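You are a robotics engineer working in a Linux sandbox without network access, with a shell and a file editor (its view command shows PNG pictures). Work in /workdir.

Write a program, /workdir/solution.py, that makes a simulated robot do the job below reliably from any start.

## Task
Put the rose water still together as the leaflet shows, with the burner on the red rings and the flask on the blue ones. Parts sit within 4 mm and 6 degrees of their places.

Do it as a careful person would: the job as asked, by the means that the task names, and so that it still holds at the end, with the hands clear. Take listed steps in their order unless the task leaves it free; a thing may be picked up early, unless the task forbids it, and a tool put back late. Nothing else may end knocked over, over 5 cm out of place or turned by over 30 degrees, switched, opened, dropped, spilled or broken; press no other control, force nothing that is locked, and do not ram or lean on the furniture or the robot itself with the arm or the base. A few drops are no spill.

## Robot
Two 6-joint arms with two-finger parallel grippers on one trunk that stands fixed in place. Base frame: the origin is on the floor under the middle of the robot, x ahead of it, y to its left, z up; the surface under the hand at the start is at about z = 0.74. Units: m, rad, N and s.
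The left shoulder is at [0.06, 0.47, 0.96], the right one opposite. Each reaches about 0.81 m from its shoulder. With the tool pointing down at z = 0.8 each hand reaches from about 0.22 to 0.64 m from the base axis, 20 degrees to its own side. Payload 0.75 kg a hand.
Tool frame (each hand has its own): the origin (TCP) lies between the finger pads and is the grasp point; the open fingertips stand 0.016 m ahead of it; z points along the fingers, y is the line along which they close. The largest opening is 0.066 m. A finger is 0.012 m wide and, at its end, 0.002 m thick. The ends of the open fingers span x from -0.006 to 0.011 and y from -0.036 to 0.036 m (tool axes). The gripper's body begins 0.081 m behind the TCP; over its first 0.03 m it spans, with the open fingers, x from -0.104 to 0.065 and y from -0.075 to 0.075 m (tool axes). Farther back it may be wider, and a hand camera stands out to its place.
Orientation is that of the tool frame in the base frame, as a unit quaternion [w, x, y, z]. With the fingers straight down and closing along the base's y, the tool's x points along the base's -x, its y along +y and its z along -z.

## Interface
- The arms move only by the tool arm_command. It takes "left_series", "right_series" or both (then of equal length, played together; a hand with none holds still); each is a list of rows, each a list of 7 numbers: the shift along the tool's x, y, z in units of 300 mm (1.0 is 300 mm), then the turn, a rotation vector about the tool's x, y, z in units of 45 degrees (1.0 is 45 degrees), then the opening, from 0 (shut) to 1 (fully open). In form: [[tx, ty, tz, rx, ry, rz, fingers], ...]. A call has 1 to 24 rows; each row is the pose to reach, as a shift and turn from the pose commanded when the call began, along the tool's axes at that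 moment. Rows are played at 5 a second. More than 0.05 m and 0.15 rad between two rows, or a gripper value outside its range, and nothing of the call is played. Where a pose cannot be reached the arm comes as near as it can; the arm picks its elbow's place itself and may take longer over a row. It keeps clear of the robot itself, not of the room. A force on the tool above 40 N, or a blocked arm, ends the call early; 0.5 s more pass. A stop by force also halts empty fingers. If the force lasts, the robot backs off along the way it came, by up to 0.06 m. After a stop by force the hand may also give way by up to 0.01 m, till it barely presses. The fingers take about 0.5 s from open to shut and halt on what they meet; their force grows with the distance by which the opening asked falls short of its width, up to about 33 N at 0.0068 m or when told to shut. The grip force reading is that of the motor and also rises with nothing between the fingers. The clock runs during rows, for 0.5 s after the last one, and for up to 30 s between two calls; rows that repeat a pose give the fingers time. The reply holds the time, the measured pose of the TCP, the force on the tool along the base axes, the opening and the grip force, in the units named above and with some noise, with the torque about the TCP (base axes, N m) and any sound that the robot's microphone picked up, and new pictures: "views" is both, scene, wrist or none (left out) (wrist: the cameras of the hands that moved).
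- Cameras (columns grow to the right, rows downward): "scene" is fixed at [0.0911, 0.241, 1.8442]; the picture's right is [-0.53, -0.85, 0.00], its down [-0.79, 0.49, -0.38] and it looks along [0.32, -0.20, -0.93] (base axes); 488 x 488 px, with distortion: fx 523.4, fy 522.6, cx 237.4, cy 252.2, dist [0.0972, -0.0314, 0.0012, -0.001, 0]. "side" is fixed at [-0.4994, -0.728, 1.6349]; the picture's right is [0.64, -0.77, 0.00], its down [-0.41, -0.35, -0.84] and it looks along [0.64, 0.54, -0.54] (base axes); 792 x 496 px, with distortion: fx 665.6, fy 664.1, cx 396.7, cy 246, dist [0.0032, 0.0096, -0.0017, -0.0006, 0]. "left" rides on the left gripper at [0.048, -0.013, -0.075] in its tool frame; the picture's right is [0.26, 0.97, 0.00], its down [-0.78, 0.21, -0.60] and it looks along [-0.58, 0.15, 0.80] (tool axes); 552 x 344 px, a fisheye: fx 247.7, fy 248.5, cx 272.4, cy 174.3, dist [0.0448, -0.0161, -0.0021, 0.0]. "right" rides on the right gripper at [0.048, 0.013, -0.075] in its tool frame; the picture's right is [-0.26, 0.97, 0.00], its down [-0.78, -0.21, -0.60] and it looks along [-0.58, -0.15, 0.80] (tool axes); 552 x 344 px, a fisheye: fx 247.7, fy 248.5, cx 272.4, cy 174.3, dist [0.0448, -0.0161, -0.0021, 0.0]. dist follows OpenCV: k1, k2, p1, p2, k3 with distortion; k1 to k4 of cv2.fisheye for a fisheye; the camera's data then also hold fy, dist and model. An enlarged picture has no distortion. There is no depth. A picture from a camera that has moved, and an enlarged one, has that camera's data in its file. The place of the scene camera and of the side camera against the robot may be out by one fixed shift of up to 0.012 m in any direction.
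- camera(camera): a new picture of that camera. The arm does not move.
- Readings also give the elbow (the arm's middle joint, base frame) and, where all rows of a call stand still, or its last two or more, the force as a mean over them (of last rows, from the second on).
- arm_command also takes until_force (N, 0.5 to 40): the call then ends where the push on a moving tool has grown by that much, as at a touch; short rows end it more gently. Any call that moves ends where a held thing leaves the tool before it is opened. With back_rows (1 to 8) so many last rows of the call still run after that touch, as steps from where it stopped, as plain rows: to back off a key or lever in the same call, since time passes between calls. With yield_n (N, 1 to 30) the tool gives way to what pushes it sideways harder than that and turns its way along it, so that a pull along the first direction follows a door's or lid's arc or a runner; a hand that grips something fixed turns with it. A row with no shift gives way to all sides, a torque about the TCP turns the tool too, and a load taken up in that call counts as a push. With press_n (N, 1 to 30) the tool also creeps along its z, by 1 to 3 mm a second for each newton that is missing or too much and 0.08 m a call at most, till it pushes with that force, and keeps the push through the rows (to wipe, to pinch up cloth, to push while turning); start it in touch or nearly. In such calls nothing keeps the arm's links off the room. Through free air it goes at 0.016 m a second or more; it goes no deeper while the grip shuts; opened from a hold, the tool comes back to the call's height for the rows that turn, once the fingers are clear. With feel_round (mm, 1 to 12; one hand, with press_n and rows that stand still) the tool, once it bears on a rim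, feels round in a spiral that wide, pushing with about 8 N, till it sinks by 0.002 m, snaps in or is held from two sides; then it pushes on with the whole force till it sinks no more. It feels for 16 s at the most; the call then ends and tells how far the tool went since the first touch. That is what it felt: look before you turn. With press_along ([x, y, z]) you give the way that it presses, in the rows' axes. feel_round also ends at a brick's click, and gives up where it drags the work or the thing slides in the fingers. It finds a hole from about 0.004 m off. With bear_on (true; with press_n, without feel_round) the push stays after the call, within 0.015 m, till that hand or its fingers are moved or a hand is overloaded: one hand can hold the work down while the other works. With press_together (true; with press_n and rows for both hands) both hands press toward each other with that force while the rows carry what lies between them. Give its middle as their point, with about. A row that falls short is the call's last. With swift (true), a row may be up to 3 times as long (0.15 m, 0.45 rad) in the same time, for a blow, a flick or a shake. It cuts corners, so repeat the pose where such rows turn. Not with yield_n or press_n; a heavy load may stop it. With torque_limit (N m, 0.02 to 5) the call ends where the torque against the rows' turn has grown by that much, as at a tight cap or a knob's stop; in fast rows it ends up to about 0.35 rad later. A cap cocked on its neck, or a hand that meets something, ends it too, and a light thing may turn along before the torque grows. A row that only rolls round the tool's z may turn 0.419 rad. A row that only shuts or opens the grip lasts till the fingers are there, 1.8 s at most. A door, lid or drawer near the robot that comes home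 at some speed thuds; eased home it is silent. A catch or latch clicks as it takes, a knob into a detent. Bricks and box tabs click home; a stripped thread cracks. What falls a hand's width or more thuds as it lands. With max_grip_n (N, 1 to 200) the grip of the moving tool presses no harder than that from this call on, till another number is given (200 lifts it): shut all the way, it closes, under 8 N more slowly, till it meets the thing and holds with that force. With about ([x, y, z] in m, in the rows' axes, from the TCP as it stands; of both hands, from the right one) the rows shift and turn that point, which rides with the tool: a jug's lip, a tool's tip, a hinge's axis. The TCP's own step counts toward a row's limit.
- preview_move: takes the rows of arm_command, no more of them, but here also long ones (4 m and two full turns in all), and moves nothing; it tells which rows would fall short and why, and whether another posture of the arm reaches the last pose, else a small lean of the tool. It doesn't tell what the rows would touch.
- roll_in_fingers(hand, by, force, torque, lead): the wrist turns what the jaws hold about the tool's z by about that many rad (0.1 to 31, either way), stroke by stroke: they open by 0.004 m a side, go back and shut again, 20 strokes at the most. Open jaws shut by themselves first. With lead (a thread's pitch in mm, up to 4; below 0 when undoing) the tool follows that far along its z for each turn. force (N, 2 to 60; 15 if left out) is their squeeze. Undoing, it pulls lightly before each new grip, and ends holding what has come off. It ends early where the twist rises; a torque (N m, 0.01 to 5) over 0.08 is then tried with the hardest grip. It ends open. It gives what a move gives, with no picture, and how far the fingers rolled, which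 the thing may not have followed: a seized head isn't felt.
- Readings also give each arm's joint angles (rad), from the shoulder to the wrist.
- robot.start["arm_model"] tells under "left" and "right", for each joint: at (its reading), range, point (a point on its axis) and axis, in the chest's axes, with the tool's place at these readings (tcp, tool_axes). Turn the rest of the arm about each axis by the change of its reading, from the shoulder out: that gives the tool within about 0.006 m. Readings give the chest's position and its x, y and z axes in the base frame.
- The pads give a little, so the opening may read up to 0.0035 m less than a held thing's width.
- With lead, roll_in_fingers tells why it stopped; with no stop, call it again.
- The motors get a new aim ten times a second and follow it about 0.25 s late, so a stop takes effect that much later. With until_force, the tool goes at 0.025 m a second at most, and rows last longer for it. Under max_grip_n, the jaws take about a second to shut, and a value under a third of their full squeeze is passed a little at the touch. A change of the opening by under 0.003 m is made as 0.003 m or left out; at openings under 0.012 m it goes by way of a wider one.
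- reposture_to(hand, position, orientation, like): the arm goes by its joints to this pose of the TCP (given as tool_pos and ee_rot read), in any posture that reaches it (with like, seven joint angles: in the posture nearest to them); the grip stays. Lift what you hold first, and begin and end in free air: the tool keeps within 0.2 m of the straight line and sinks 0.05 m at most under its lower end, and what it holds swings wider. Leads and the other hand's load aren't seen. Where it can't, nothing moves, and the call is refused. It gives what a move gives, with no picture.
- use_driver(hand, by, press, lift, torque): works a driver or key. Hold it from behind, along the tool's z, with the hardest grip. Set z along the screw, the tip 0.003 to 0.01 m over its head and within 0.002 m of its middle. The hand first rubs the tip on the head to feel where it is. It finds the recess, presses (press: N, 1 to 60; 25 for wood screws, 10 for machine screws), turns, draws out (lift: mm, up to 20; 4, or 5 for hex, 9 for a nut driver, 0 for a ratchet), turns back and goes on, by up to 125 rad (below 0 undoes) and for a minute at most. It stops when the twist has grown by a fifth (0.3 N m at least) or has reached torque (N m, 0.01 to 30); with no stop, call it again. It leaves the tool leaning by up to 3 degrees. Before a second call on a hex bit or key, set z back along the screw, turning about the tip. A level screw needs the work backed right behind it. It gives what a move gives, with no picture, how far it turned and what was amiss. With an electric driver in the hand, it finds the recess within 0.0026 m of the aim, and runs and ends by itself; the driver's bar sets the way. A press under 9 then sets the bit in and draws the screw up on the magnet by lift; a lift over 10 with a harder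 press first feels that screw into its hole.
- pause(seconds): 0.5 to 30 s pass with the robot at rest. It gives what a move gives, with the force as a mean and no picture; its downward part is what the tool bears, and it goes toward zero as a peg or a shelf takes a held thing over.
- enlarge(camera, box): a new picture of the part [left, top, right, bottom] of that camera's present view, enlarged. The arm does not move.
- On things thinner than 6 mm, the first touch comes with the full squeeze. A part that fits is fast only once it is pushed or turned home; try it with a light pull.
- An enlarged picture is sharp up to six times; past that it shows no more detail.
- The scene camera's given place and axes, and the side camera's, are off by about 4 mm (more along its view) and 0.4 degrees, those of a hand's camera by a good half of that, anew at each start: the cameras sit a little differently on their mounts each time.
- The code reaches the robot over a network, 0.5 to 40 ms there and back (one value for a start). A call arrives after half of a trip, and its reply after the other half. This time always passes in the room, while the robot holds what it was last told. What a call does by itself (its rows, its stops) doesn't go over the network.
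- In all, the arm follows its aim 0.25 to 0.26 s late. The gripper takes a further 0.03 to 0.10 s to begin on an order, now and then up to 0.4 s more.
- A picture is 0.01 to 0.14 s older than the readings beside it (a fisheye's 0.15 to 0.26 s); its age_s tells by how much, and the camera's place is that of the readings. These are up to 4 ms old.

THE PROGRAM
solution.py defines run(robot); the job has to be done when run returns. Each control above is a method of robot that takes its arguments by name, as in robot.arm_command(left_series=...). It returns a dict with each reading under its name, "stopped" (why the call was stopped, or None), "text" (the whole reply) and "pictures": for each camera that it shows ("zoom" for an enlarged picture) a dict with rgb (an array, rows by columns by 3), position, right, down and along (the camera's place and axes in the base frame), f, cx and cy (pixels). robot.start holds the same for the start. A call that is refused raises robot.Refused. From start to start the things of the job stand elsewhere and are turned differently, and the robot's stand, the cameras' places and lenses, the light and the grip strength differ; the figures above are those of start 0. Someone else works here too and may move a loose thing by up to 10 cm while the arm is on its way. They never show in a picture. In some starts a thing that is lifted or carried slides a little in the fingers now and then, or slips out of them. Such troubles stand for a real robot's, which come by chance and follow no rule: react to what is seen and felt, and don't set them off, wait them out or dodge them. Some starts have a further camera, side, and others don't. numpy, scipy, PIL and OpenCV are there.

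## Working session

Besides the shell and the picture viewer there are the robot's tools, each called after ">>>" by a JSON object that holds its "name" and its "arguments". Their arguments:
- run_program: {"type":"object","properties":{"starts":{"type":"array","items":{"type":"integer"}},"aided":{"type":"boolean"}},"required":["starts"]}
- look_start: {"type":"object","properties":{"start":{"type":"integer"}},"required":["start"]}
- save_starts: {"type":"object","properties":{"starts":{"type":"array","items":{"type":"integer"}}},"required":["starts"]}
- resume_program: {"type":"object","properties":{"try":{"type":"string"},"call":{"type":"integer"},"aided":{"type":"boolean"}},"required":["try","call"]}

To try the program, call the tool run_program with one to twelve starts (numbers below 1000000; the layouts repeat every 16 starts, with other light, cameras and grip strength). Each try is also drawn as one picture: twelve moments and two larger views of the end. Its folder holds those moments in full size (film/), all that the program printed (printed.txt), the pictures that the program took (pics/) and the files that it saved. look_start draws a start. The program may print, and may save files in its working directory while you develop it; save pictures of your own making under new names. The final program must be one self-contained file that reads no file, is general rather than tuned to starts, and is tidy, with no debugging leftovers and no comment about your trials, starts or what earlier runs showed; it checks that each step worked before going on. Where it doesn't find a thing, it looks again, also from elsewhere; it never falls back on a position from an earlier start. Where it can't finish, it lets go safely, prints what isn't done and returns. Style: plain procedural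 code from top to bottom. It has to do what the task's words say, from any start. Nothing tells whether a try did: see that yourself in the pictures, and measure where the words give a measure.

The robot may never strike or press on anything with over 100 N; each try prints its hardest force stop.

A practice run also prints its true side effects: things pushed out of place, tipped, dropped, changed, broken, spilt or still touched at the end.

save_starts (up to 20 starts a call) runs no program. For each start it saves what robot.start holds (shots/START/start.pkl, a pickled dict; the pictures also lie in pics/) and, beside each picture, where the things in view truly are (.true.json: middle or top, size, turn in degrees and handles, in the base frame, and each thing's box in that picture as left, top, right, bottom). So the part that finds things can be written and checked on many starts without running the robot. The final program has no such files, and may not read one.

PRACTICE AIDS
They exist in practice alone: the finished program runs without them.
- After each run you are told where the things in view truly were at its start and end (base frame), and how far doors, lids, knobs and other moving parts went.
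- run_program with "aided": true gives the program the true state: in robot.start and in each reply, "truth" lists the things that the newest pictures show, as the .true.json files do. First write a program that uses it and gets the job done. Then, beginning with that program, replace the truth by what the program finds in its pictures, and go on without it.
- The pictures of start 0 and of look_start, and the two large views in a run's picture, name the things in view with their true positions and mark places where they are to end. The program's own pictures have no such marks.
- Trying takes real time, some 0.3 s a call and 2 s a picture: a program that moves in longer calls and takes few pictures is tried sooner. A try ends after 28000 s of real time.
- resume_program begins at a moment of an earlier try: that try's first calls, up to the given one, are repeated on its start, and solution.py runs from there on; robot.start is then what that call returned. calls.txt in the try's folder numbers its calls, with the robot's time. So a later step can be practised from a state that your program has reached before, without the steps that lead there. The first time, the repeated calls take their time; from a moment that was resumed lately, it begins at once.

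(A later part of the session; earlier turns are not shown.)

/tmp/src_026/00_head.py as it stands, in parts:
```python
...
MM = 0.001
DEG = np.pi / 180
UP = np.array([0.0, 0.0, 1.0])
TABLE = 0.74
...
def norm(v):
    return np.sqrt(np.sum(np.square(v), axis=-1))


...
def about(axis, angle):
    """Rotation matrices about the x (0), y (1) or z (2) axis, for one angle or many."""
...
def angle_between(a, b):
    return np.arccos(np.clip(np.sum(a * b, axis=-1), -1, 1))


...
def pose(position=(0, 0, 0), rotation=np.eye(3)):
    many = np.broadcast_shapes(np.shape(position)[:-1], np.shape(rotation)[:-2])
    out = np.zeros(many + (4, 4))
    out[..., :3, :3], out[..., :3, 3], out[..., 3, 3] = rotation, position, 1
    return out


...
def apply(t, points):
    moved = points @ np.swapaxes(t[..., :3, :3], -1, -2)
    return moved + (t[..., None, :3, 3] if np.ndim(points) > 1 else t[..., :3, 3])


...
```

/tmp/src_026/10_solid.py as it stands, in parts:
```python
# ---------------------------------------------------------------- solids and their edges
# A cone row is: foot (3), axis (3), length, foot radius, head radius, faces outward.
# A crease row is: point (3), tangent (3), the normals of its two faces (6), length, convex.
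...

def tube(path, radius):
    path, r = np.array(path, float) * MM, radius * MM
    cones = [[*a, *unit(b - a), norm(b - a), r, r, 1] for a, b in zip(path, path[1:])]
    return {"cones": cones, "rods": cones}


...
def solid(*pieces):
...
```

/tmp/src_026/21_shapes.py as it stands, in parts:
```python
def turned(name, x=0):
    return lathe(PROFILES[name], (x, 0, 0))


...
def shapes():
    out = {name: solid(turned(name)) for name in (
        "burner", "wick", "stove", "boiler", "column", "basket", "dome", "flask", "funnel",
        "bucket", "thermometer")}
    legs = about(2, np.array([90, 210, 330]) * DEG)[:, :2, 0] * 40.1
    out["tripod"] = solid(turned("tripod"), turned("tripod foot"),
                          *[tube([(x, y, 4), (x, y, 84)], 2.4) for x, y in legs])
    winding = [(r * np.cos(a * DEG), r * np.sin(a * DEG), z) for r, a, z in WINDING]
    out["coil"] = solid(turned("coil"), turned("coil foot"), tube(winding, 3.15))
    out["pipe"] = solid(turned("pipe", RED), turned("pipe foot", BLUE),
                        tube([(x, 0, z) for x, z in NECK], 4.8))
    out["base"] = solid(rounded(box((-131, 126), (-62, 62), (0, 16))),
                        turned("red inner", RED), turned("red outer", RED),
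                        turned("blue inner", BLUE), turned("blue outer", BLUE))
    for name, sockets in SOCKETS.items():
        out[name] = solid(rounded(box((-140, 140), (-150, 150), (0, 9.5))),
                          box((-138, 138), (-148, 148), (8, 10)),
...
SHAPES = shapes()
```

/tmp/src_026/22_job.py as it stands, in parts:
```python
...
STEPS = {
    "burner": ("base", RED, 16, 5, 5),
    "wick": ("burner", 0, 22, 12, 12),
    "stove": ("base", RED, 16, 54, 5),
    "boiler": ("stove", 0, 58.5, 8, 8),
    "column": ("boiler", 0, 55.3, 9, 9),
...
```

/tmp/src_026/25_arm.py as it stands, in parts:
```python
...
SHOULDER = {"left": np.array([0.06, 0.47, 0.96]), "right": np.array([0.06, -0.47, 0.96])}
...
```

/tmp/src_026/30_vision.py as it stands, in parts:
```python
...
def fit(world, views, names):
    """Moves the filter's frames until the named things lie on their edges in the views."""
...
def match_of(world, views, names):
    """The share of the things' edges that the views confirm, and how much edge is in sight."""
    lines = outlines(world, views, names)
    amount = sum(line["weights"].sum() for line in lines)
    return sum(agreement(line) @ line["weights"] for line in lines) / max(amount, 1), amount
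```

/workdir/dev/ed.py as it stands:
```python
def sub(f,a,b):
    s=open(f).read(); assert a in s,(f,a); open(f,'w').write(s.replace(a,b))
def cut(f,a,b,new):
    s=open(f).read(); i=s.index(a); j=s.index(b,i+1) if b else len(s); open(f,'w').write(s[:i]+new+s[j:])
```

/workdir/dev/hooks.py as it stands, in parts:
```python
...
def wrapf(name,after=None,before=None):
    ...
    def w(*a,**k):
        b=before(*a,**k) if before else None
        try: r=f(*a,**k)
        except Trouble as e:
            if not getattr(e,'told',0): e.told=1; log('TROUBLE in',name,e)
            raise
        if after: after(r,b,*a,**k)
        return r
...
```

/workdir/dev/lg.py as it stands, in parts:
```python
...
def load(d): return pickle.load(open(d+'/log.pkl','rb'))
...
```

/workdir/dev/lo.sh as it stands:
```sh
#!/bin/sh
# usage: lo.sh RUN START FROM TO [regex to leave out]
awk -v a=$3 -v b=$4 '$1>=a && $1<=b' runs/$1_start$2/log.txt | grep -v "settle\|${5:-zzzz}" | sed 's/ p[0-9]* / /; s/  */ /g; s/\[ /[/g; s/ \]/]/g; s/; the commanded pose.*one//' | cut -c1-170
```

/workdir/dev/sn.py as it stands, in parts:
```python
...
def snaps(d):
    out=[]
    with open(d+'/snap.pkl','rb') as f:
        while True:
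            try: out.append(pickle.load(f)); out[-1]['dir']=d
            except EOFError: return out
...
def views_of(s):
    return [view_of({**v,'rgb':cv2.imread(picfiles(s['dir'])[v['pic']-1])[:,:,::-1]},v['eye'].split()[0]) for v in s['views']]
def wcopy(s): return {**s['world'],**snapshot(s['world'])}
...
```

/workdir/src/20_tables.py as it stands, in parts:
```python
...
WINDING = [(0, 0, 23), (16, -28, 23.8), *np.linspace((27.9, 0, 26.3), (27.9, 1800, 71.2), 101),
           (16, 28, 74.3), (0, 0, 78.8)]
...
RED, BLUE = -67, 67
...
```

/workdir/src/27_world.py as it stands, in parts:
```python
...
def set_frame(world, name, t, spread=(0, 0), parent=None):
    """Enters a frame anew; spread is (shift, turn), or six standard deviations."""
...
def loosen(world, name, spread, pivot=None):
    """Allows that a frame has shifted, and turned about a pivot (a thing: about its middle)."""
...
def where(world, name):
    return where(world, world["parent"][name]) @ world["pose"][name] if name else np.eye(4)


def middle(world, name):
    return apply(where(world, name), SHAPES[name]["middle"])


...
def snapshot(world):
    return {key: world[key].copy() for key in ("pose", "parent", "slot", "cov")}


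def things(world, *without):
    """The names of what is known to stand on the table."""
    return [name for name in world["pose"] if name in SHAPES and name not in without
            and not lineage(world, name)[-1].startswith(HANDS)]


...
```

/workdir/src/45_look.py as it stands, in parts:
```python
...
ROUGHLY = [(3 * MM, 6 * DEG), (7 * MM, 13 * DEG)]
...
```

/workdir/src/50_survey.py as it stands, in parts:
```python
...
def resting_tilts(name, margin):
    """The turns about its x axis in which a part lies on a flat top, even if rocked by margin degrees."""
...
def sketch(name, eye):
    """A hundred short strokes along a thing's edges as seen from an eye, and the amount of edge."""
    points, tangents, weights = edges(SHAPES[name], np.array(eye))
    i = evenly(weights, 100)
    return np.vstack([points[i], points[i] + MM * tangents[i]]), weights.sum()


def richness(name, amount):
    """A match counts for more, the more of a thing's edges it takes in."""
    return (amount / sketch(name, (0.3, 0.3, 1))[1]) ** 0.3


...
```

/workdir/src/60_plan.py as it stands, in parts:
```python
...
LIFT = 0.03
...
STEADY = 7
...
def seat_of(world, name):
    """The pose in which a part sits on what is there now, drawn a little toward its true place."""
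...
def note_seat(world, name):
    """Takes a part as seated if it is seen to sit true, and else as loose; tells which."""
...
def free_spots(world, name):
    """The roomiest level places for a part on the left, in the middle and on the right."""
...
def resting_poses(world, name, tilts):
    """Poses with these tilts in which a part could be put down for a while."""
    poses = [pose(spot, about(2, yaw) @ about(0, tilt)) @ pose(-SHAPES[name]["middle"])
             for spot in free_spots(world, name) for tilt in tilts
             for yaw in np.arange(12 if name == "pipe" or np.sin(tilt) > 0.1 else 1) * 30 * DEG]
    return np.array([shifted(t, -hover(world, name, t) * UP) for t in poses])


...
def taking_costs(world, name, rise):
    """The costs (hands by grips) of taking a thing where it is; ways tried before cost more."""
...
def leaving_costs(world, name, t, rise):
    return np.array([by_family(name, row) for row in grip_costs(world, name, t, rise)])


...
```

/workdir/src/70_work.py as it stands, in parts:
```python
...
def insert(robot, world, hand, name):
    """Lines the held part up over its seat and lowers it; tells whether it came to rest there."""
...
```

View /workdir/v/a.png

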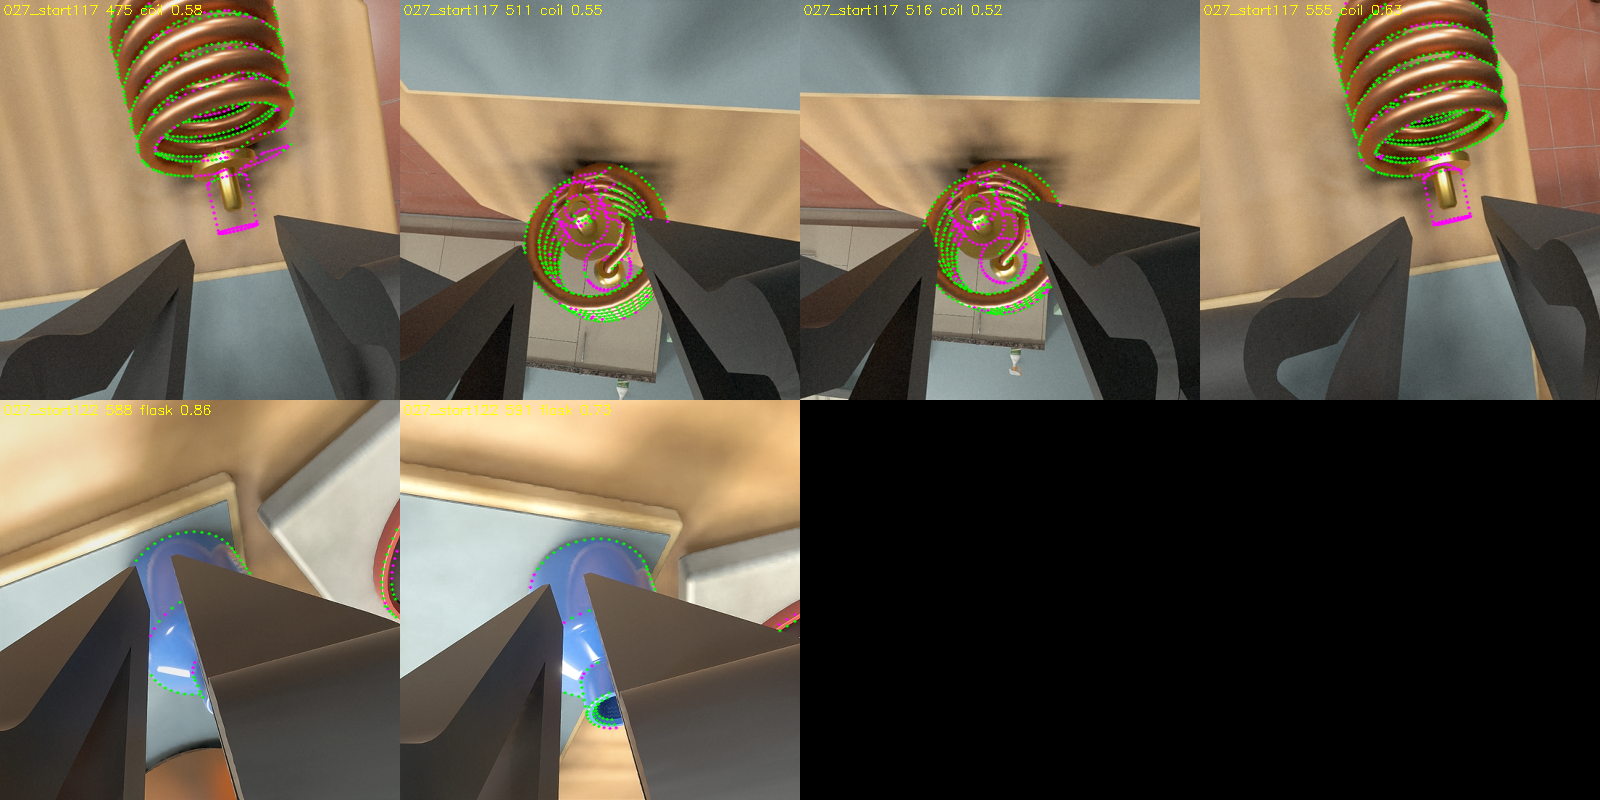

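```bash
cd /workdir && cat > dev/t41.py <<'EOF'
from sn import *
np.set_printoptions(precision=3,suppress=True,linewidth=200)
s=[s for s in snaps('runs/%03d_start%s'%(int(sys.argv[1]),sys.argv[2])) if s['kind']=='plan' and s['n']<=int(sys.argv[3])][-1]
w=wcopy(s); name=s['name']
print(name,{n:middle(w,n) for n in things(w)},w['edge'])
here=taking_costs(w,name,LIFT); print('here',here.min(1),np.isfinite(here).sum(1))
there=leaving_costs(w,name,seat_of(w,name),STEPS[name][3]*MM+.015); print('there',there.min(1),np.isfinite(there).sum(1),'both',(here+there).min(1))
print('spots',free_spots(w,name),resting_tilts(name,STEADY)/DEG)
rests=resting_poses(w,name,resting_tilts(name,STEADY))
for t in rests[::max(1,len(rests)//12)]:
    r=leaving_costs(w,name,t,LIFT); print(t[:3,3],'%.0f'%(angle_between(t[:3,2],UP)/DEG),(here+r).min(1),(r+there).min(1))
EOF
python dev/t41.py 27 122 581; grep -n "rods\|weights" src/10_solid.py; sed -n 60,135p src/10_solid.py
```

```text
flask {'boiler board': array([0.541, 0.34 , 0.752]), 'cooler board': array([ 0.55 , -0.264,  0.772]), 'leaflet': array([0.833, 0.039, 0.871]), 'stove': array([ 0.442, -0.036,  0.789]), 'tripod': array([ 0.675, -0.376,  0.79 ]), 'bucket': array([ 0.552, -0.174,  0.786]), 'dome': array([ 0.441, -0.034,  0.945]), 'pipe': array([ 0.662, -0.222,  0.796]), 'coil': array([ 0.519, -0.331,  0.801]), 'column': array([ 0.442, -0.034,  0.898]), 'flask': array([ 0.424, -0.149,  0.776]), 'funnel': array([ 0.452, -0.24 ,  0.77 ]), 'thermometer': array([ 0.398, -0.339,  0.75 ]), 'wick': array([ 0.442, -0.036,  0.793]), 'base': array([ 0.499, -0.007,  0.751]), 'burner': array([ 0.441, -0.036,  0.773]), 'boiler': array([ 0.442, -0.034,  0.848]), 'basket': array([ 0.441, -0.034,  0.91 ])} 0.3388
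here [  inf 0.759] [  0 496]
there [1.339   inf] [936   0] both [inf inf]
spots [[ 0.459 -0.16   0.75 ]
 [ 0.469  0.14   0.74 ]
 [ 0.529  0.3    0.75 ]] [  0.  90. 180.]
[ 0.459 -0.16   0.75 ] 0 [  inf 1.484] [inf inf]
[ 0.437 -0.147  0.77 ] 90 [inf inf] [inf inf]
[ 0.446 -0.182  0.77 ] 90 [inf inf] [inf inf]
[ 0.481 -0.173  0.77 ] 90 [  inf 6.034] [inf inf]
[ 0.471 -0.138  0.77 ] 90 [  inf 6.359] [inf inf]
[0.469 0.165 0.76 ] 90 [inf inf] [inf inf]
[0.444 0.14  0.76 ] 90 [inf inf] [6.655   inf]
[0.469 0.115 0.76 ] 90 [inf inf] [5.271   inf]
[0.494 0.14  0.76 ] 90 [inf inf] [5.328   inf]
[0.469 0.14  0.79 ] 180 [inf inf] [inf inf]
[0.516 0.322 0.77 ] 90 [inf inf] [5.842   inf]
[0.507 0.287 0.77 ] 90 [inf inf] [5.773   inf]
[0.541 0.278 0.77 ] 90 [inf inf] [5.472   inf]
[0.551 0.313 0.77 ] 90 [inf inf] [5.252   inf]
29:    return {"cones": cones, "rods": cones}
54:           for key in ("cones", "rods", "creases", "lathes", "blocks")}
55:    out["cones"], out["rods"] = (np.reshape(out[key], (-1, 10)) for key in ("cones", "rods"))
104:    """Points, tangents and weights of the solid's edges that an eye in its frame can see."""
131:    points, tangents, normals, weights = (np.concatenate(column) for column in zip(*found))
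133:    return points[seen], tangents[seen], weights[seen] / (2.5 * MM)
        ring = about(2, angles)[:, :, 0] @ swing(UP, cone[3:6]).T
        points += [cone[:3] + part * cone[6] * cone[3:6] + ring * np.interp(part, (0, 1), cone[7:9])
                   for part in np.linspace(0, 1, int(cone[6] / (9 * MM)) + 2)]
    points = np.vstack(points)
    out["hull"] = points[ConvexHull(points).vertices]
    out["skin"] = points[np.unique(np.round(points / (9 * MM)), axis=0, return_index=True)[1]]
    out["middle"] = (points.min(axis=0) + points.max(axis=0)) / 2
    out["radius"] = norm(points - out["middle"]).max()
    return out


def hides(shape, points, eye):
    """Which of the points the solid hides from the eye (all in the solid's frame)."""
    hidden = np.zeros(len(points), bool)
    rays = eye - points
    along = np.clip(np.sum((shape["middle"] - points) * rays, axis=1) / norm(rays) ** 2, 0, 1)
    near = np.flatnonzero(norm(points + along[:, None] * rays - shape["middle"]) < shape["radius"])
    if not len(near):
        return hidden
    points, rays, cones = points[near], rays[near], shape["cones"]
    if len(cones):
        foot, axis, length = cones[:, :3], cones[:, 3:6], cones[:, 6]
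        slope = (cones[:, 8] - cones[:, 7]) / length
        z, dz = points @ axis.T - np.sum(foot * axis, axis=1), rays @ axis.T
        r, dr = cones[:, 7] + slope * z, slope * dz
        a = np.sum(rays * rays, axis=1)[:, None] - dz * dz - dr * dr + 1e-18
        b = np.sum(points * rays, axis=1)[:, None] - rays @ foot.T - z * dz - r * dr
        c = (np.sum(points * points, axis=1)[:, None] - 2 * points @ foot.T
             + np.sum(foot * foot, axis=1) - z * z - r * r)
        i, j = np.nonzero(b * b > a * c)
        a, b, c, z, dz = (m[i, j] for m in (a, b, c, z, dz))
        for sign in (-1, 1):
            t = (sign * np.sqrt(b * b - a * c) - b) / a
            height = z + t * dz
            hidden[near[i[(t > 0) & (t < 1) & (height >= 0) & (height <= length[j])]]] = True
    for planes in shape["blocks"]:
        rate = rays @ planes[:, :3].T + 1e-15
        t = -(points @ planes[:, :3].T + planes[:, 3]) / rate
        enters = np.where(rate < 0, t, 0).max(axis=1, initial=0)
        hidden[near] |= enters < np.where(rate > 0, t, 1).min(axis=1, initial=1)
    return hidden


def edges(shape, eye):
    """Points, tangents and weights of the solid's edges that an eye in its frame can see."""
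    rows = shape["creases"]
    first, second = rows[:, 6:9], rows[:, 9:12]
    front = [np.sum(n * (eye - rows[:, :3]), axis=1) > 0 for n in (first, second)]
    sharpness = np.clip(1.6 * (0.85 - np.sum(first * second, axis=1)), 0, 0.6)
    weight = np.where(front[0] & front[1], sharpness, (front[0] != front[1]) * rows[:, 13])
    keep = (weight > 0.1) & (rows[:, 12] > 0)
    found = [(rows[keep, :3], rows[keep, 3:6], unit(first[keep] + second[keep]),
              weight[keep] * np.minimum(rows[keep, 12], 3 * MM))]

    cones = shape["cones"][shape["cones"][:, 9] > 0]
    foot, axis, length, radius = cones[:, :3], cones[:, 3:6], cones[:, 6:7], cones[:, 7:8]
    flare = cones[:, 8:9] - radius
    height = np.sum((eye - foot) * axis, axis=1, keepdims=True)
    toward = eye - foot - height * axis
    cosine = (radius + height * flare / length) / np.maximum(norm(toward), 1e-9)[:, None]
    slant = np.hypot(length, flare)[:, 0]
    counts = np.ceil(slant / (2.5 * MM)).astype(int) * (np.abs(cosine[:, 0]) < 1)
    i = np.repeat(np.arange(len(cones)), counts)
    part = ((np.arange(len(i)) - (np.cumsum(counts) - counts)[i] + 0.5) / counts[i])[:, None]
    toward = unit(toward[i])
    across = np.cross(axis[i], toward) * np.sqrt(1 - cosine[i] ** 2)
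    for out in (toward * cosine[i] + across, toward * cosine[i] - across):
        line = axis[i] * length[i] + out * flare[i]
        found.append((foot[i] + out * radius[i] + part * line, unit(line),
                      unit(out * length[i] - axis[i] * flare[i]), slant[i] / counts[i]))

    points, tangents, normals, weights = (np.concatenate(column) for column in zip(*found))
    seen = ~hides(shape, points + 0.12 * MM * normals, eye)
    return points[seen], tangents[seen], weights[seen] / (2.5 * MM)
```

View /workdir/runs/027_start122/film/11_1278s.png

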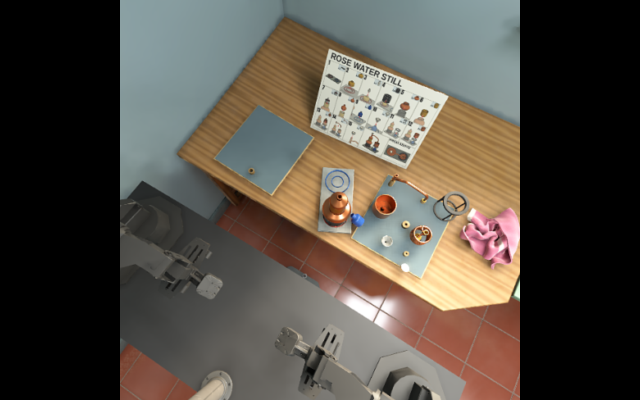

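```bash
cd /workdir && for d in shots/{0..15}; do python - $d <<'EOF'
import sys,json,glob
t=json.load(open(glob.glob(sys.argv[1]+'/pics/*scene*.true.json')[0])); t=t if isinstance(t,list) else t.get('things',t)
b=[x for x in t if x['name']=='still base'][0]; print(sys.argv[1],b['centre'][:2],{k:v for k,v in b.items() if 'turn' in k or 'yaw' in k},end='; ')
EOF
done; echo; cat > dev/t42.py <<'EOF'
from sn import *
np.set_printoptions(precision=1,suppress=True,linewidth=200)
s=[s for s in snaps('runs/027_start122') if s['kind']=='plan' and s['n']<=581][-1]
def costs(x,y,yaw,names=('flask','funnel','tripod','bucket','coil')):
    w=wcopy(s)
    for n in [*STEPS,'boiler board','cooler board','leaflet']:
        if n in w['pose']: del w['pose'][n],w['parent'][n]
    w['pose']['base']=pose((x,y,TABLE),about(2,yaw*DEG)); o=[]
    for n in STEPS:
        if n in names:
            c=leaving_costs(w,n,seat_of(w,n),STEPS[n][3]*MM+.015); o.append(c.min(1))
        set_frame(w,n,seat_of(w,n)); note_seat(w,n)
    return np.array(o),w
if __name__=='__main__':
  for yaw in map(int,sys.argv[1:]):
    for y in (.08,.04,0,-.04,-.08):
        row=[]
        for x in (.40,.43,.46,.49,.52):
            c,w=costs(x,y,yaw); r=norm((apply(where(w,'base'),np.array([BLUE*MM,0,0]))-SHOULDER['right'])[:2])
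            row.append('%.2f:%4.1f%s'%(r,c[:,1].max(),'fntbc'[c[:,1].argmax()]))
        print(yaw,'%5.2f'%y,'  '.join(row),flush=True)
EOF
timeout 560 python dev/t42.py 28 0 > /tmp/a.txt & timeout 560 python dev/t42.py 55 90 > /tmp/b.txt; wait; cat /tmp/a.txt /tmp/b.txt
```

```text
shots/0 [0.508, 0.036] {'yaw': -95.0}; shots/1 [0.437, 0.058] {'yaw': -90.0}; shots/2 [0.451, -0.023] {'yaw': -173.0}; shots/3 [0.539, 0.042] {'yaw': -91.0}; shots/4 [0.426, 0.039] {'yaw': 13.0}; shots/5 [0.467, 0.031] {'yaw': -95.0}; shots/6 [0.398, 0.043] {'yaw': 173.0}; shots/7 [0.487, 0.091] {'yaw': -69.0}; shots/8 [0.478, 0.051] {'yaw': -90.0}; shots/9 [0.39, 0.077] {'yaw': -162.0}; shots/10 [0.536, 0.052] {'yaw': 28.0}; shots/11 [0.454, 0.044] {'yaw': -93.0}; shots/12 [0.513, 0.042] {'yaw': -98.0}; shots/13 [0.522, 0.039] {'yaw': 74.0}; shots/14 [0.455, 0.098] {'yaw': 176.0}; shots/15 [0.535, 0.032] {'yaw': -88.0}; 
28  0.08 0.71: inff  0.72: inff  0.74: inff  0.76: inff  0.78: inff
28  0.04 0.67: 2.8f  0.69: inff  0.71: inff  0.73: inff  0.75: inff
28  0.00 0.64: 1.9f  0.66: 2.6f  0.68: 4.9f  0.70: inff  0.72: inff
28 -0.04 0.61: 1.1t  0.63: 1.4f  0.65: 2.4f  0.67: 4.7f  0.69: inff
28 -0.08 0.58: 0.9t  0.60: 1.0t  0.62: 1.2f  0.65: 2.3f  0.67: 4.2f
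0  0.08 0.68: 1.9f  0.70: 2.5f  0.72: 4.1f  0.74: inff  0.76: inff
0  0.04 0.65: 1.4f  0.67: 1.7f  0.69: 2.3f  0.71: 3.7f  0.73: inff
0  0.00 0.62: 1.2f  0.64: 1.4f  0.66: 1.7f  0.68: 2.3f  0.71: 3.6f
0 -0.04 0.59: 1.0t  0.61: 1.1f  0.63: 1.4f  0.66: 1.7f  0.68: 2.4f
0 -0.08 0.56: 0.9t  0.59: 1.0t  0.61: 1.0t  0.63: 1.3f  0.66: 1.8f
55  0.08 0.71: inff  0.73: inff  0.75: inff  0.77: inff  0.78: inff
55  0.04 0.68: inff  0.70: inff  0.72: inff  0.73: inff  0.75: inff
55  0.00 0.65: 2.6f  0.67: inff  0.68: inff  0.70: inff  0.72: inff
55 -0.04 0.62: 1.3f  0.63: 1.8f  0.65: 2.6f  0.67: inff  0.70: inff
55 -0.08 0.58: 1.0f  0.60: 1.1f  0.62: 1.3f  0.65: 2.3f  0.67: 3.4f
90  0.08 0.70: inff  0.72: inff  0.74: inff  0.75: inff  0.77: inff
90  0.04 0.67: 2.4f  0.69: 2.8f  0.70: 4.4f  0.72: inff  0.74: inff
90  0.00 0.64: 1.6f  0.65: 1.8f  0.67: 2.1f  0.69: 2.6f  0.71: 3.9f
90 -0.04 0.60: 1.0t  0.62: 1.1f  0.64: 1.5f  0.66: 1.7f  0.68: 2.0f
90 -0.08 0.57: 0.9t  0.59: 1.0t  0.61: 1.0t  0.63: 1.3f  0.65: 1.5f
```

```bash
cd /workdir && for d in runs/02[4-7]_start*; do n=$(grep -c DRAG $d/log.txt); [ $n -gt 0 ] && echo "$d: $(grep 'DRAG\|TROUBLE.*base\|TROUBLE in play' $d/log.txt | awk '$1<230' | sed 's/ p[0-9]* / /; s/  */ /g; s/\[ /[/; s/ -\?0\. -\?0\. -\?0\.//; s/DRAG //; s/TROUBLE in//' | cut -c1-50 | tr '\n' ';')"; done; dev/lo.sh 027 122 80 200 "see [a-z]* s0\|park\|detect\|free_hand" | grep -v "pull" | cut -c1-140; dev/lo.sh 027 122 115 121
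```

```text
runs/024_start0: 22 left 0.055 [-65.3 -0.1 268.5];
runs/024_start10: 20 left 0.048 [-39.4 -68.5 -195.1];63 left 0.048 [-19.6 -34.1 -99.4];
runs/024_start13: 23 left 0.048 [-121.3 -0.7 492. ];
runs/024_start14: 18 left 0.055 [-14.8 -25.7 -115.9];
runs/024_start3: 23 left 0.055 [-91. -0.4 365.2];
runs/025_start0: 22 left 0.055 [-43.6 -11.7 142.6];71  play stopped in row 8 (left hand): the held th;
runs/025_start10: 20 left 0.048 [-38.7 -38.7 -50.8];61 left 0.048 [0.2 -44.1 -144.1];
runs/025_start12: 19 left 0.055 [-48.4 -13. 157.2];
runs/025_start14: 18 left 0.055 [-14.8 -25.8 -92. ];
runs/025_start3: 23 left 0.055 [-85.8 -0.3 278.7];169  play stopped in row 5 (left hand): the held t;
runs/025_start7: 21 left 0.055 [-43.3 -11.6 146.4];59 left 0.055 [-43.9 -11.8 140.6];
runs/026_start13: 23 left 0.048 [-116.1 -0.2 378. ];
runs/026_start15: 33 left 0.055 [-48.7 -13.1 164.1];
runs/026_start4: 23 left 0.048 [-14.9 -25.8 -74.2];
runs/027_start112: 22 left 0.055 [-43.6 -11.7 143.7];
runs/027_start115: 19 left 0.055 [-53.6 -14.5 178.8];
runs/027_start119: 20 left 0.055 [-43.3 -11.6 146.6];23 left 0.055 [-67.4 -18. 225. ];
runs/027_start122: 41 left 0.048 [-32.2 -55.8 -121.3];84 right 0.055 [-20. 0. -27.9];87  lose the base is not seen where it should be;110 left 0.055 [-79.3 0.1 -104.2];120  play stopped in row 6 (left hand): the held t;147 left 0.055 [-62.6 -16.7 -42.3];186 right 0.055 [-17.3 -10. 4.1];
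runs/027_start124: 20 left 0.055 [-39.2 -22.7 124.3];
runs/027_start125: 23 left 0.048 [-77.9 -21.1 241. ];67 left 0.048 [-39.9 0. 132.6];
82 around left [-0.9 0. -0.6 -1.8 -2.1 2.]
84 around right [-1.4 -0.3 -0.5 -0. -2.4 -1.9]
84 SURVEYED lost set() seated [] cpu 59
84 DRAG right 0.055 [-20. 0. 0. -0. 0. -27.9]
84 approach right base
86 around right [4.7 0.5 -1.5 -11.2 -3. -5.5]
87 NOTSEEN base r0.24/347 d [0. 0. 0.] [0. 0. 0.] hands 0.0 0.0 err [-64.1 -27.4 -0.3] tilt 0/0
87 TROUBLE in lose the base is not seen where it should be
89 SURVEY lost {'base'}
108 around left [-0.8 0. 0. -0.7 -2.5 0.6]
110 around right [0.4 -0.1 -0.3 -1.2 -0.3 2.6]
110 SURVEYED lost set() seated [] cpu 67
110 DRAG left 0.055 [-79.3 0.1 0. 0. -0. -104.2]
110 approach left base
112 around left [0.7 -0.8 0.9 22.6 2.6 9.9]
113 see base l0.61/492 d [0.3 1.8 0.] [0. 0. -1.2] hands 0.1 0.1 err [9.3 -1.6 -0.3] tilt 0/0
113 GRASP base left tilt 38 w 0.055 q [-0.7 1. 1.1 -0.8 0.7 1.3]
114 glide [0.4 1.1 -0.8] F [-13.3, 10.2, 4.1]
115 see base l0.59/441 d [0. -0.3 0.] [0. 0. -0.1] hands 0.6 0.1 err [9.3 -1.9 -0.3] tilt 0/0
116 glide [2. -0.4 4.8] F [-12.7, 12.7, 7.0]
118 width 55.5 of 55 31.9
120 TEXT ['stopped in row 6 (left hand): the held thing left the tool']
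120 TROUBLE in play stopped in row 6 (left hand): the held thing left the tool
121 open_hand left
124 glide [0. 1. -5.7] F [12.0, -10.6, -7.3]
125 SURVEY lost {'base'}
145 around left [-0.5 0.3 -0.3 -0.8 -4. -0.4]
147 around right [0.1 -0.7 -0.7 0.3 0.2 0.5]
147 SURVEYED lost set() seated [] cpu 75
147 DRAG left 0.055 [-62.6 -16.7 0. -0. -0. -42.3]
147 approach left base
149 around left [-0.1 -0.5 1.2 15. 3.1 8.]
150 see base l0.60/510 d [-0.6 -0.1 0.] [0. 0. 0.3] hands 0.2 0.1 err [8.2 -3.4 -0.3] tilt 0/0
150 GRASP base left tilt 30 w 0.055 q [-0.8 1. 1.1 -0.3 0.6 0.6]
151 glide [-0.2 -1. 0.] F [-11.1, 9.6, 4.6]
152 see base l0.59/477 d [0.1 -0.2 0.] [0. 0. -0.1] hands 0.4 0.1 err [8.2 -3.6 -0.3] tilt 0/0
153 glide [1.5 -1.2 4.4] F [-12.3, 13.0, 6.7]
155 width 54.8 of 55 31.7
160 open_hand left
163 glide [-0.7 1.2 -1.5] F [9.4, -12.2, -7.7]
163 dragged [442. -3.6 810.3]
163 MOVED burner err [9.1 -3.4 -0.2] tilt 2/0 lost {'base'} real 508 cpu 77
165 SURVEY lost {'base'}
184 around left [-0.4 0.4 -0. 0.5 -5.5 -1.3]
186 around right [-0.4 -0.8 -0.4 0.4 -0.6 0.2]
186 SURVEYED lost set() seated [] cpu 83
186 DRAG right 0.055 [-17.3 -10. 0. -0. 0. 4.1]
186 approach right base
188 around right [0.8 1.7 -0.3 -4.4 -5.1 -2.9]
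189 see base r0.65/509 d [0.1 -0.4 0.] [0. 0. -0.5] hands 0.0 0.5 err [7.8 -2.2 -0.3] tilt 0/0
189 GRASP base right tilt 22 w 0.055 q [0.7 1. 0.9 0.4 1.1 -1.5]
190 glide [-0.1 -0.3 -1.6] F [4.0, 3.6, 4.0]
191 see base r0.66/474 d [-0.1 -0.1 0.] [0. 0. 0.1] hands 0.0 0.3 err [7.7 -2.4 -0.3] tilt 0/0
192 glide [0.3 -0.1 0.9] F [-13.9, -14.4, 5.6]
194 width 54.8 of 55 31.6
197 open_hand right
200 glide [0. -1. 0.2] F [8.8, 8.5, -4.7]
200 dragged [447.4 -53.4 812.]
200 MOVED burner err [9.1 -3.4 -0.4] tilt 2/0 lost {'base'} real 582 cpu 85
115 see base l0.59/441 d [0. -0.3 0.] [0. 0. -0.1] hands 0.6 0.1 err [9.3 -1.9 -0.3] tilt 0/0
116 glide [2. -0.4 4.8] F [-12.7, 12.7, 7.0]
118 width 55.5 of 55 31.9
119 pull [515.7 0.1 777.3] lead [-16.2 -50.4 10.7 -10.2 -1.5 -6.2] F [21.0, -12.9, -8.3] w 55.0
120 TEXT ['stopped in row 6 (left hand): the held thing left the tool']
120 TROUBLE in play stopped in row 6 (left hand): the held thing left the tool
120 free_hand left
121 open_hand left
```

```bash
cd /workdir && grep "detect.*coil" runs/02[3-7]_start*/log.txt | awk '$NF>40' | sed 's/  */ /g' | cut -c6-110; cd src && python - <<'EOF'
import sys; sys.path.insert(0,'../dev')
from ed import *
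sub('10_solid.py','# A cone row is: foot (3), axis (3), length, foot radius, head radius, faces outward.','# A cone row is: foot (3), axis (3), length, foot radius, head radius, weight (0 if it faces inward).')
sub('10_solid.py','def tube(path, radius):','def tube(path, radius, weight=1):')
sub('10_solid.py','norm(b - a), r, r, 1]','norm(b - a), r, r, weight]')
sub('10_solid.py','slant[i] / counts[i]))','cones[i, 9] * slant[i] / counts[i]))')
sub('21_shapes.py','tube(winding, 3.15))','tube(winding, 3.15, 0.3))')
EOF
cd ..; cat > dev/t43.py <<'EOF'
from sn import *
import time
np.set_printoptions(precision=2,suppress=True,linewidth=200)
winding=[(r*np.cos(a*DEG),r*np.sin(a*DEG),z) for r,a,z in WINDING]
for a in sys.argv[1:]:
    r,st,k=a.split(':'); S=[s for s in snaps('runs/%03d_start%s'%(int(r),st)) if s['kind']=='confirm' and s['name']=='coil' and len(s['guesses']) in (23,)]
    for s in S[:int(k)]:
      V=views_of(s)
      for wt in (1,.3,.15):
        SHAPES['coil']=solid(turned('coil'),turned('coil foot'),tube(winding,3.15,wt)); sketch.cache_clear()
        w=wcopy(s); t=where(w,'coil'); c=SHAPES['coil']['middle']; out=[]; t0=time.time()
        for flip in (0,1):
            o=[]
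            for sp in np.arange(0,360,45):
                tr=snapshot(w); tr['pose']['coil']=t@pose(c,about(0,flip*np.pi)@about(2,sp*DEG))@pose(-c); loosen(tr,'coil',ROUGHLY[0]); loosen(tr,w['parent'][V[0]['eye']],(1.5*MM,.007))
                fit(tr,V,['coil',*s['beside']]); m,am=match_of(tr,V[:1],['coil']); o.append((m,am,m*richness('coil',am)))
            out.append('%.2f/%d=%.2f'%max(o))
        print(st,s['n'],'tilt %.0f'%s['truth']['coil']['tilt'],wt,out,'%.0fs'%(time.time()-t0),flush=True)
EOF
timeout 550 python dev/t43.py 27:117:4 27:113:2 > /tmp/a.txt & timeout 550 python dev/t43.py 27:114:3 27:115:2 27:119:2 > /tmp/b.txt; wait; cat /tmp/a.txt /tmp/b.txt
```

```text
023_start2/log.txt:15 p11 detect scene top eye coil 0.74 [ 515.2 -246.4 781. ] tilt 90
023_start3/log.txt:19 p15 detect scene top eye coil 0.70 [ 391.2 -480.5 772.1] tilt 86
023_start5/log.txt:15 p11 detect scene top eye coil 0.76 [ 354.3 -478.1 774.5] tilt 82
024_start2/log.txt:15 p11 detect scene top eye coil 0.74 [ 515.4 -246.4 780.9] tilt 90
024_start3/log.txt:19 p15 detect scene top eye coil 0.74 [ 391.5 -480.4 772.1] tilt 89
025_start3/log.txt:19 p15 detect scene top eye coil 0.71 [ 391.2 -480.5 772.1] tilt 86
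025_start7/log.txt:473 p228 detect scene top eye coil 0.84 [ 388.1 -273.9 782.2] tilt 83
025_start9/log.txt:19 p15 detect scene top eye coil 0.76 [ 287.4 -462. 771.6] tilt 87
026_start1/log.txt:393 p184 detect scene top eye coil 0.81 [ 321.7 -290.7 780.9] tilt 90
026_start1/log.txt:496 p230 detect scene top eye coil 0.82 [ 352.2 -286.8 780.8] tilt 90
026_start15/log.txt:563 p271 detect scene top eye coil 0.81 [ 496.8 -206. 781.4] tilt 90
026_start2/log.txt:15 p11 detect scene top eye coil 0.74 [ 515.4 -246.4 780.9] tilt 90
026_start5/log.txt:15 p11 detect scene top eye coil 0.76 [ 354.3 -478.1 773.9] tilt 82
026_start9/log.txt:19 p15 detect scene top eye coil 0.74 [ 287.5 -462.3 771.3] tilt 89
027_start113/log.txt:523 p257 detect scene top eye coil 0.68 [ 403.4 -160.9 780.9] tilt 91
027_start114/log.txt:16 p12 detect scene top eye coil 0.76 [ 526.4 -237.9 781.4] tilt 89
027_start115/log.txt:15 p11 detect scene top eye coil 0.72 [ 377.5 -474.3 770.8] tilt 91
027_start117/log.txt:16 p12 detect scene top eye coil 0.63 [ 346. -478.7 772.8] tilt 83
027_start119/log.txt:650 p302 detect scene top eye coil 0.74 [ 406.9 -471.7 771.2] tilt 89
027_start121/log.txt:16 p12 detect scene top eye coil 0.79 [ 288.6 -446.1 771. ] tilt 91
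027_start124/log.txt:452 p217 detect scene top eye coil 0.83 [ 429.3 -232.8 782.7] tilt 84
117 472 tilt 90 1 ['0.16/413=0.15', '0.16/382=0.15'] 3s
117 472 tilt 90 0.3 ['0.15/157=0.14', '0.18/161=0.17'] 3s
117 472 tilt 90 0.15 ['0.18/97=0.17', '0.20/104=0.19'] 3s
117 475 tilt 90 1 ['0.60/391=0.57', '0.66/374=0.62'] 3s
117 475 tilt 90 0.3 ['0.50/150=0.47', '0.65/145=0.61'] 3s
117 475 tilt 90 0.15 ['0.38/99=0.35', '0.55/98=0.51'] 3s
117 511 tilt 90 1 ['0.53/366=0.49', '0.60/362=0.56'] 3s
117 511 tilt 90 0.3 ['0.42/159=0.40', '0.62/164=0.59'] 3s
117 511 tilt 90 0.15 ['0.38/116=0.37', '0.63/120=0.62'] 3s
117 514 tilt 90 1 ['0.53/373=0.50', '0.63/357=0.59'] 3s
117 514 tilt 90 0.3 ['0.43/168=0.41', '0.62/165=0.60'] 3s
117 514 tilt 90 0.15 ['0.42/111=0.40', '0.62/123=0.61'] 2s
113 491 tilt 0 1 ['0.67/417=0.64', '0.63/390=0.59'] 3s
113 491 tilt 0 0.3 ['0.64/166=0.62', '0.51/158=0.49'] 3s
113 491 tilt 0 0.15 ['0.67/112=0.64', '0.46/113=0.44'] 3s
113 532 tilt 90 1 ['0.70/301=0.61', '0.62/307=0.55'] 3s
113 532 tilt 90 0.3 ['0.69/112=0.59', '0.54/122=0.47'] 3s
113 532 tilt 90 0.15 ['0.70/71=0.59', '0.44/83=0.38'] 3s
114 524 tilt 90 1 ['0.65/262=0.55', '0.59/267=0.50'] 3s
114 524 tilt 90 0.3 ['0.61/115=0.52', '0.48/113=0.41'] 3s
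114 524 tilt 90 0.15 ['0.62/85=0.55', '0.41/78=0.35'] 3s
114 527 tilt 90 1 ['0.69/265=0.58', '0.59/270=0.50'] 3s
114 527 tilt 90 0.3 ['0.65/114=0.56', '0.47/111=0.40'] 3s
114 527 tilt 90 0.15 ['0.62/83=0.54', '0.42/79=0.37'] 3s
114 545 tilt 90 1 ['0.61/279=0.52', '0.44/273=0.37'] 4s
114 545 tilt 90 0.3 ['0.63/126=0.55', '0.38/140=0.34'] 4s
114 545 tilt 90 0.15 ['0.62/93=0.57', '0.36/88=0.33'] 4s
115 568 tilt 90 1 ['0.72/432=0.71', '0.66/414=0.63'] 3s
115 568 tilt 90 0.3 ['0.69/160=0.65', '0.58/159=0.55'] 3s
115 568 tilt 90 0.15 ['0.67/104=0.63', '0.48/104=0.45'] 3s
115 571 tilt 90 1 ['0.71/438=0.70', '0.65/396=0.62'] 3s
115 571 tilt 90 0.3 ['0.69/162=0.66', '0.56/153=0.53'] 3s
115 571 tilt 90 0.15 ['0.69/103=0.65', '0.51/102=0.48'] 3s
119 620 tilt 0 1 ['0.65/436=0.64', '0.60/407=0.57'] 3s
119 620 tilt 0 0.3 ['0.66/169=0.64', '0.52/159=0.49'] 3s
119 620 tilt 0 0.15 ['0.66/111=0.63', '0.45/104=0.42'] 3s
119 659 tilt 90 1 ['0.70/413=0.67', '0.63/387=0.60'] 3s
119 659 tilt 90 0.3 ['0.69/155=0.65', '0.56/148=0.52'] 2s
119 659 tilt 90 0.15 ['0.68/99=0.63', '0.51/98=0.47'] 3s
```

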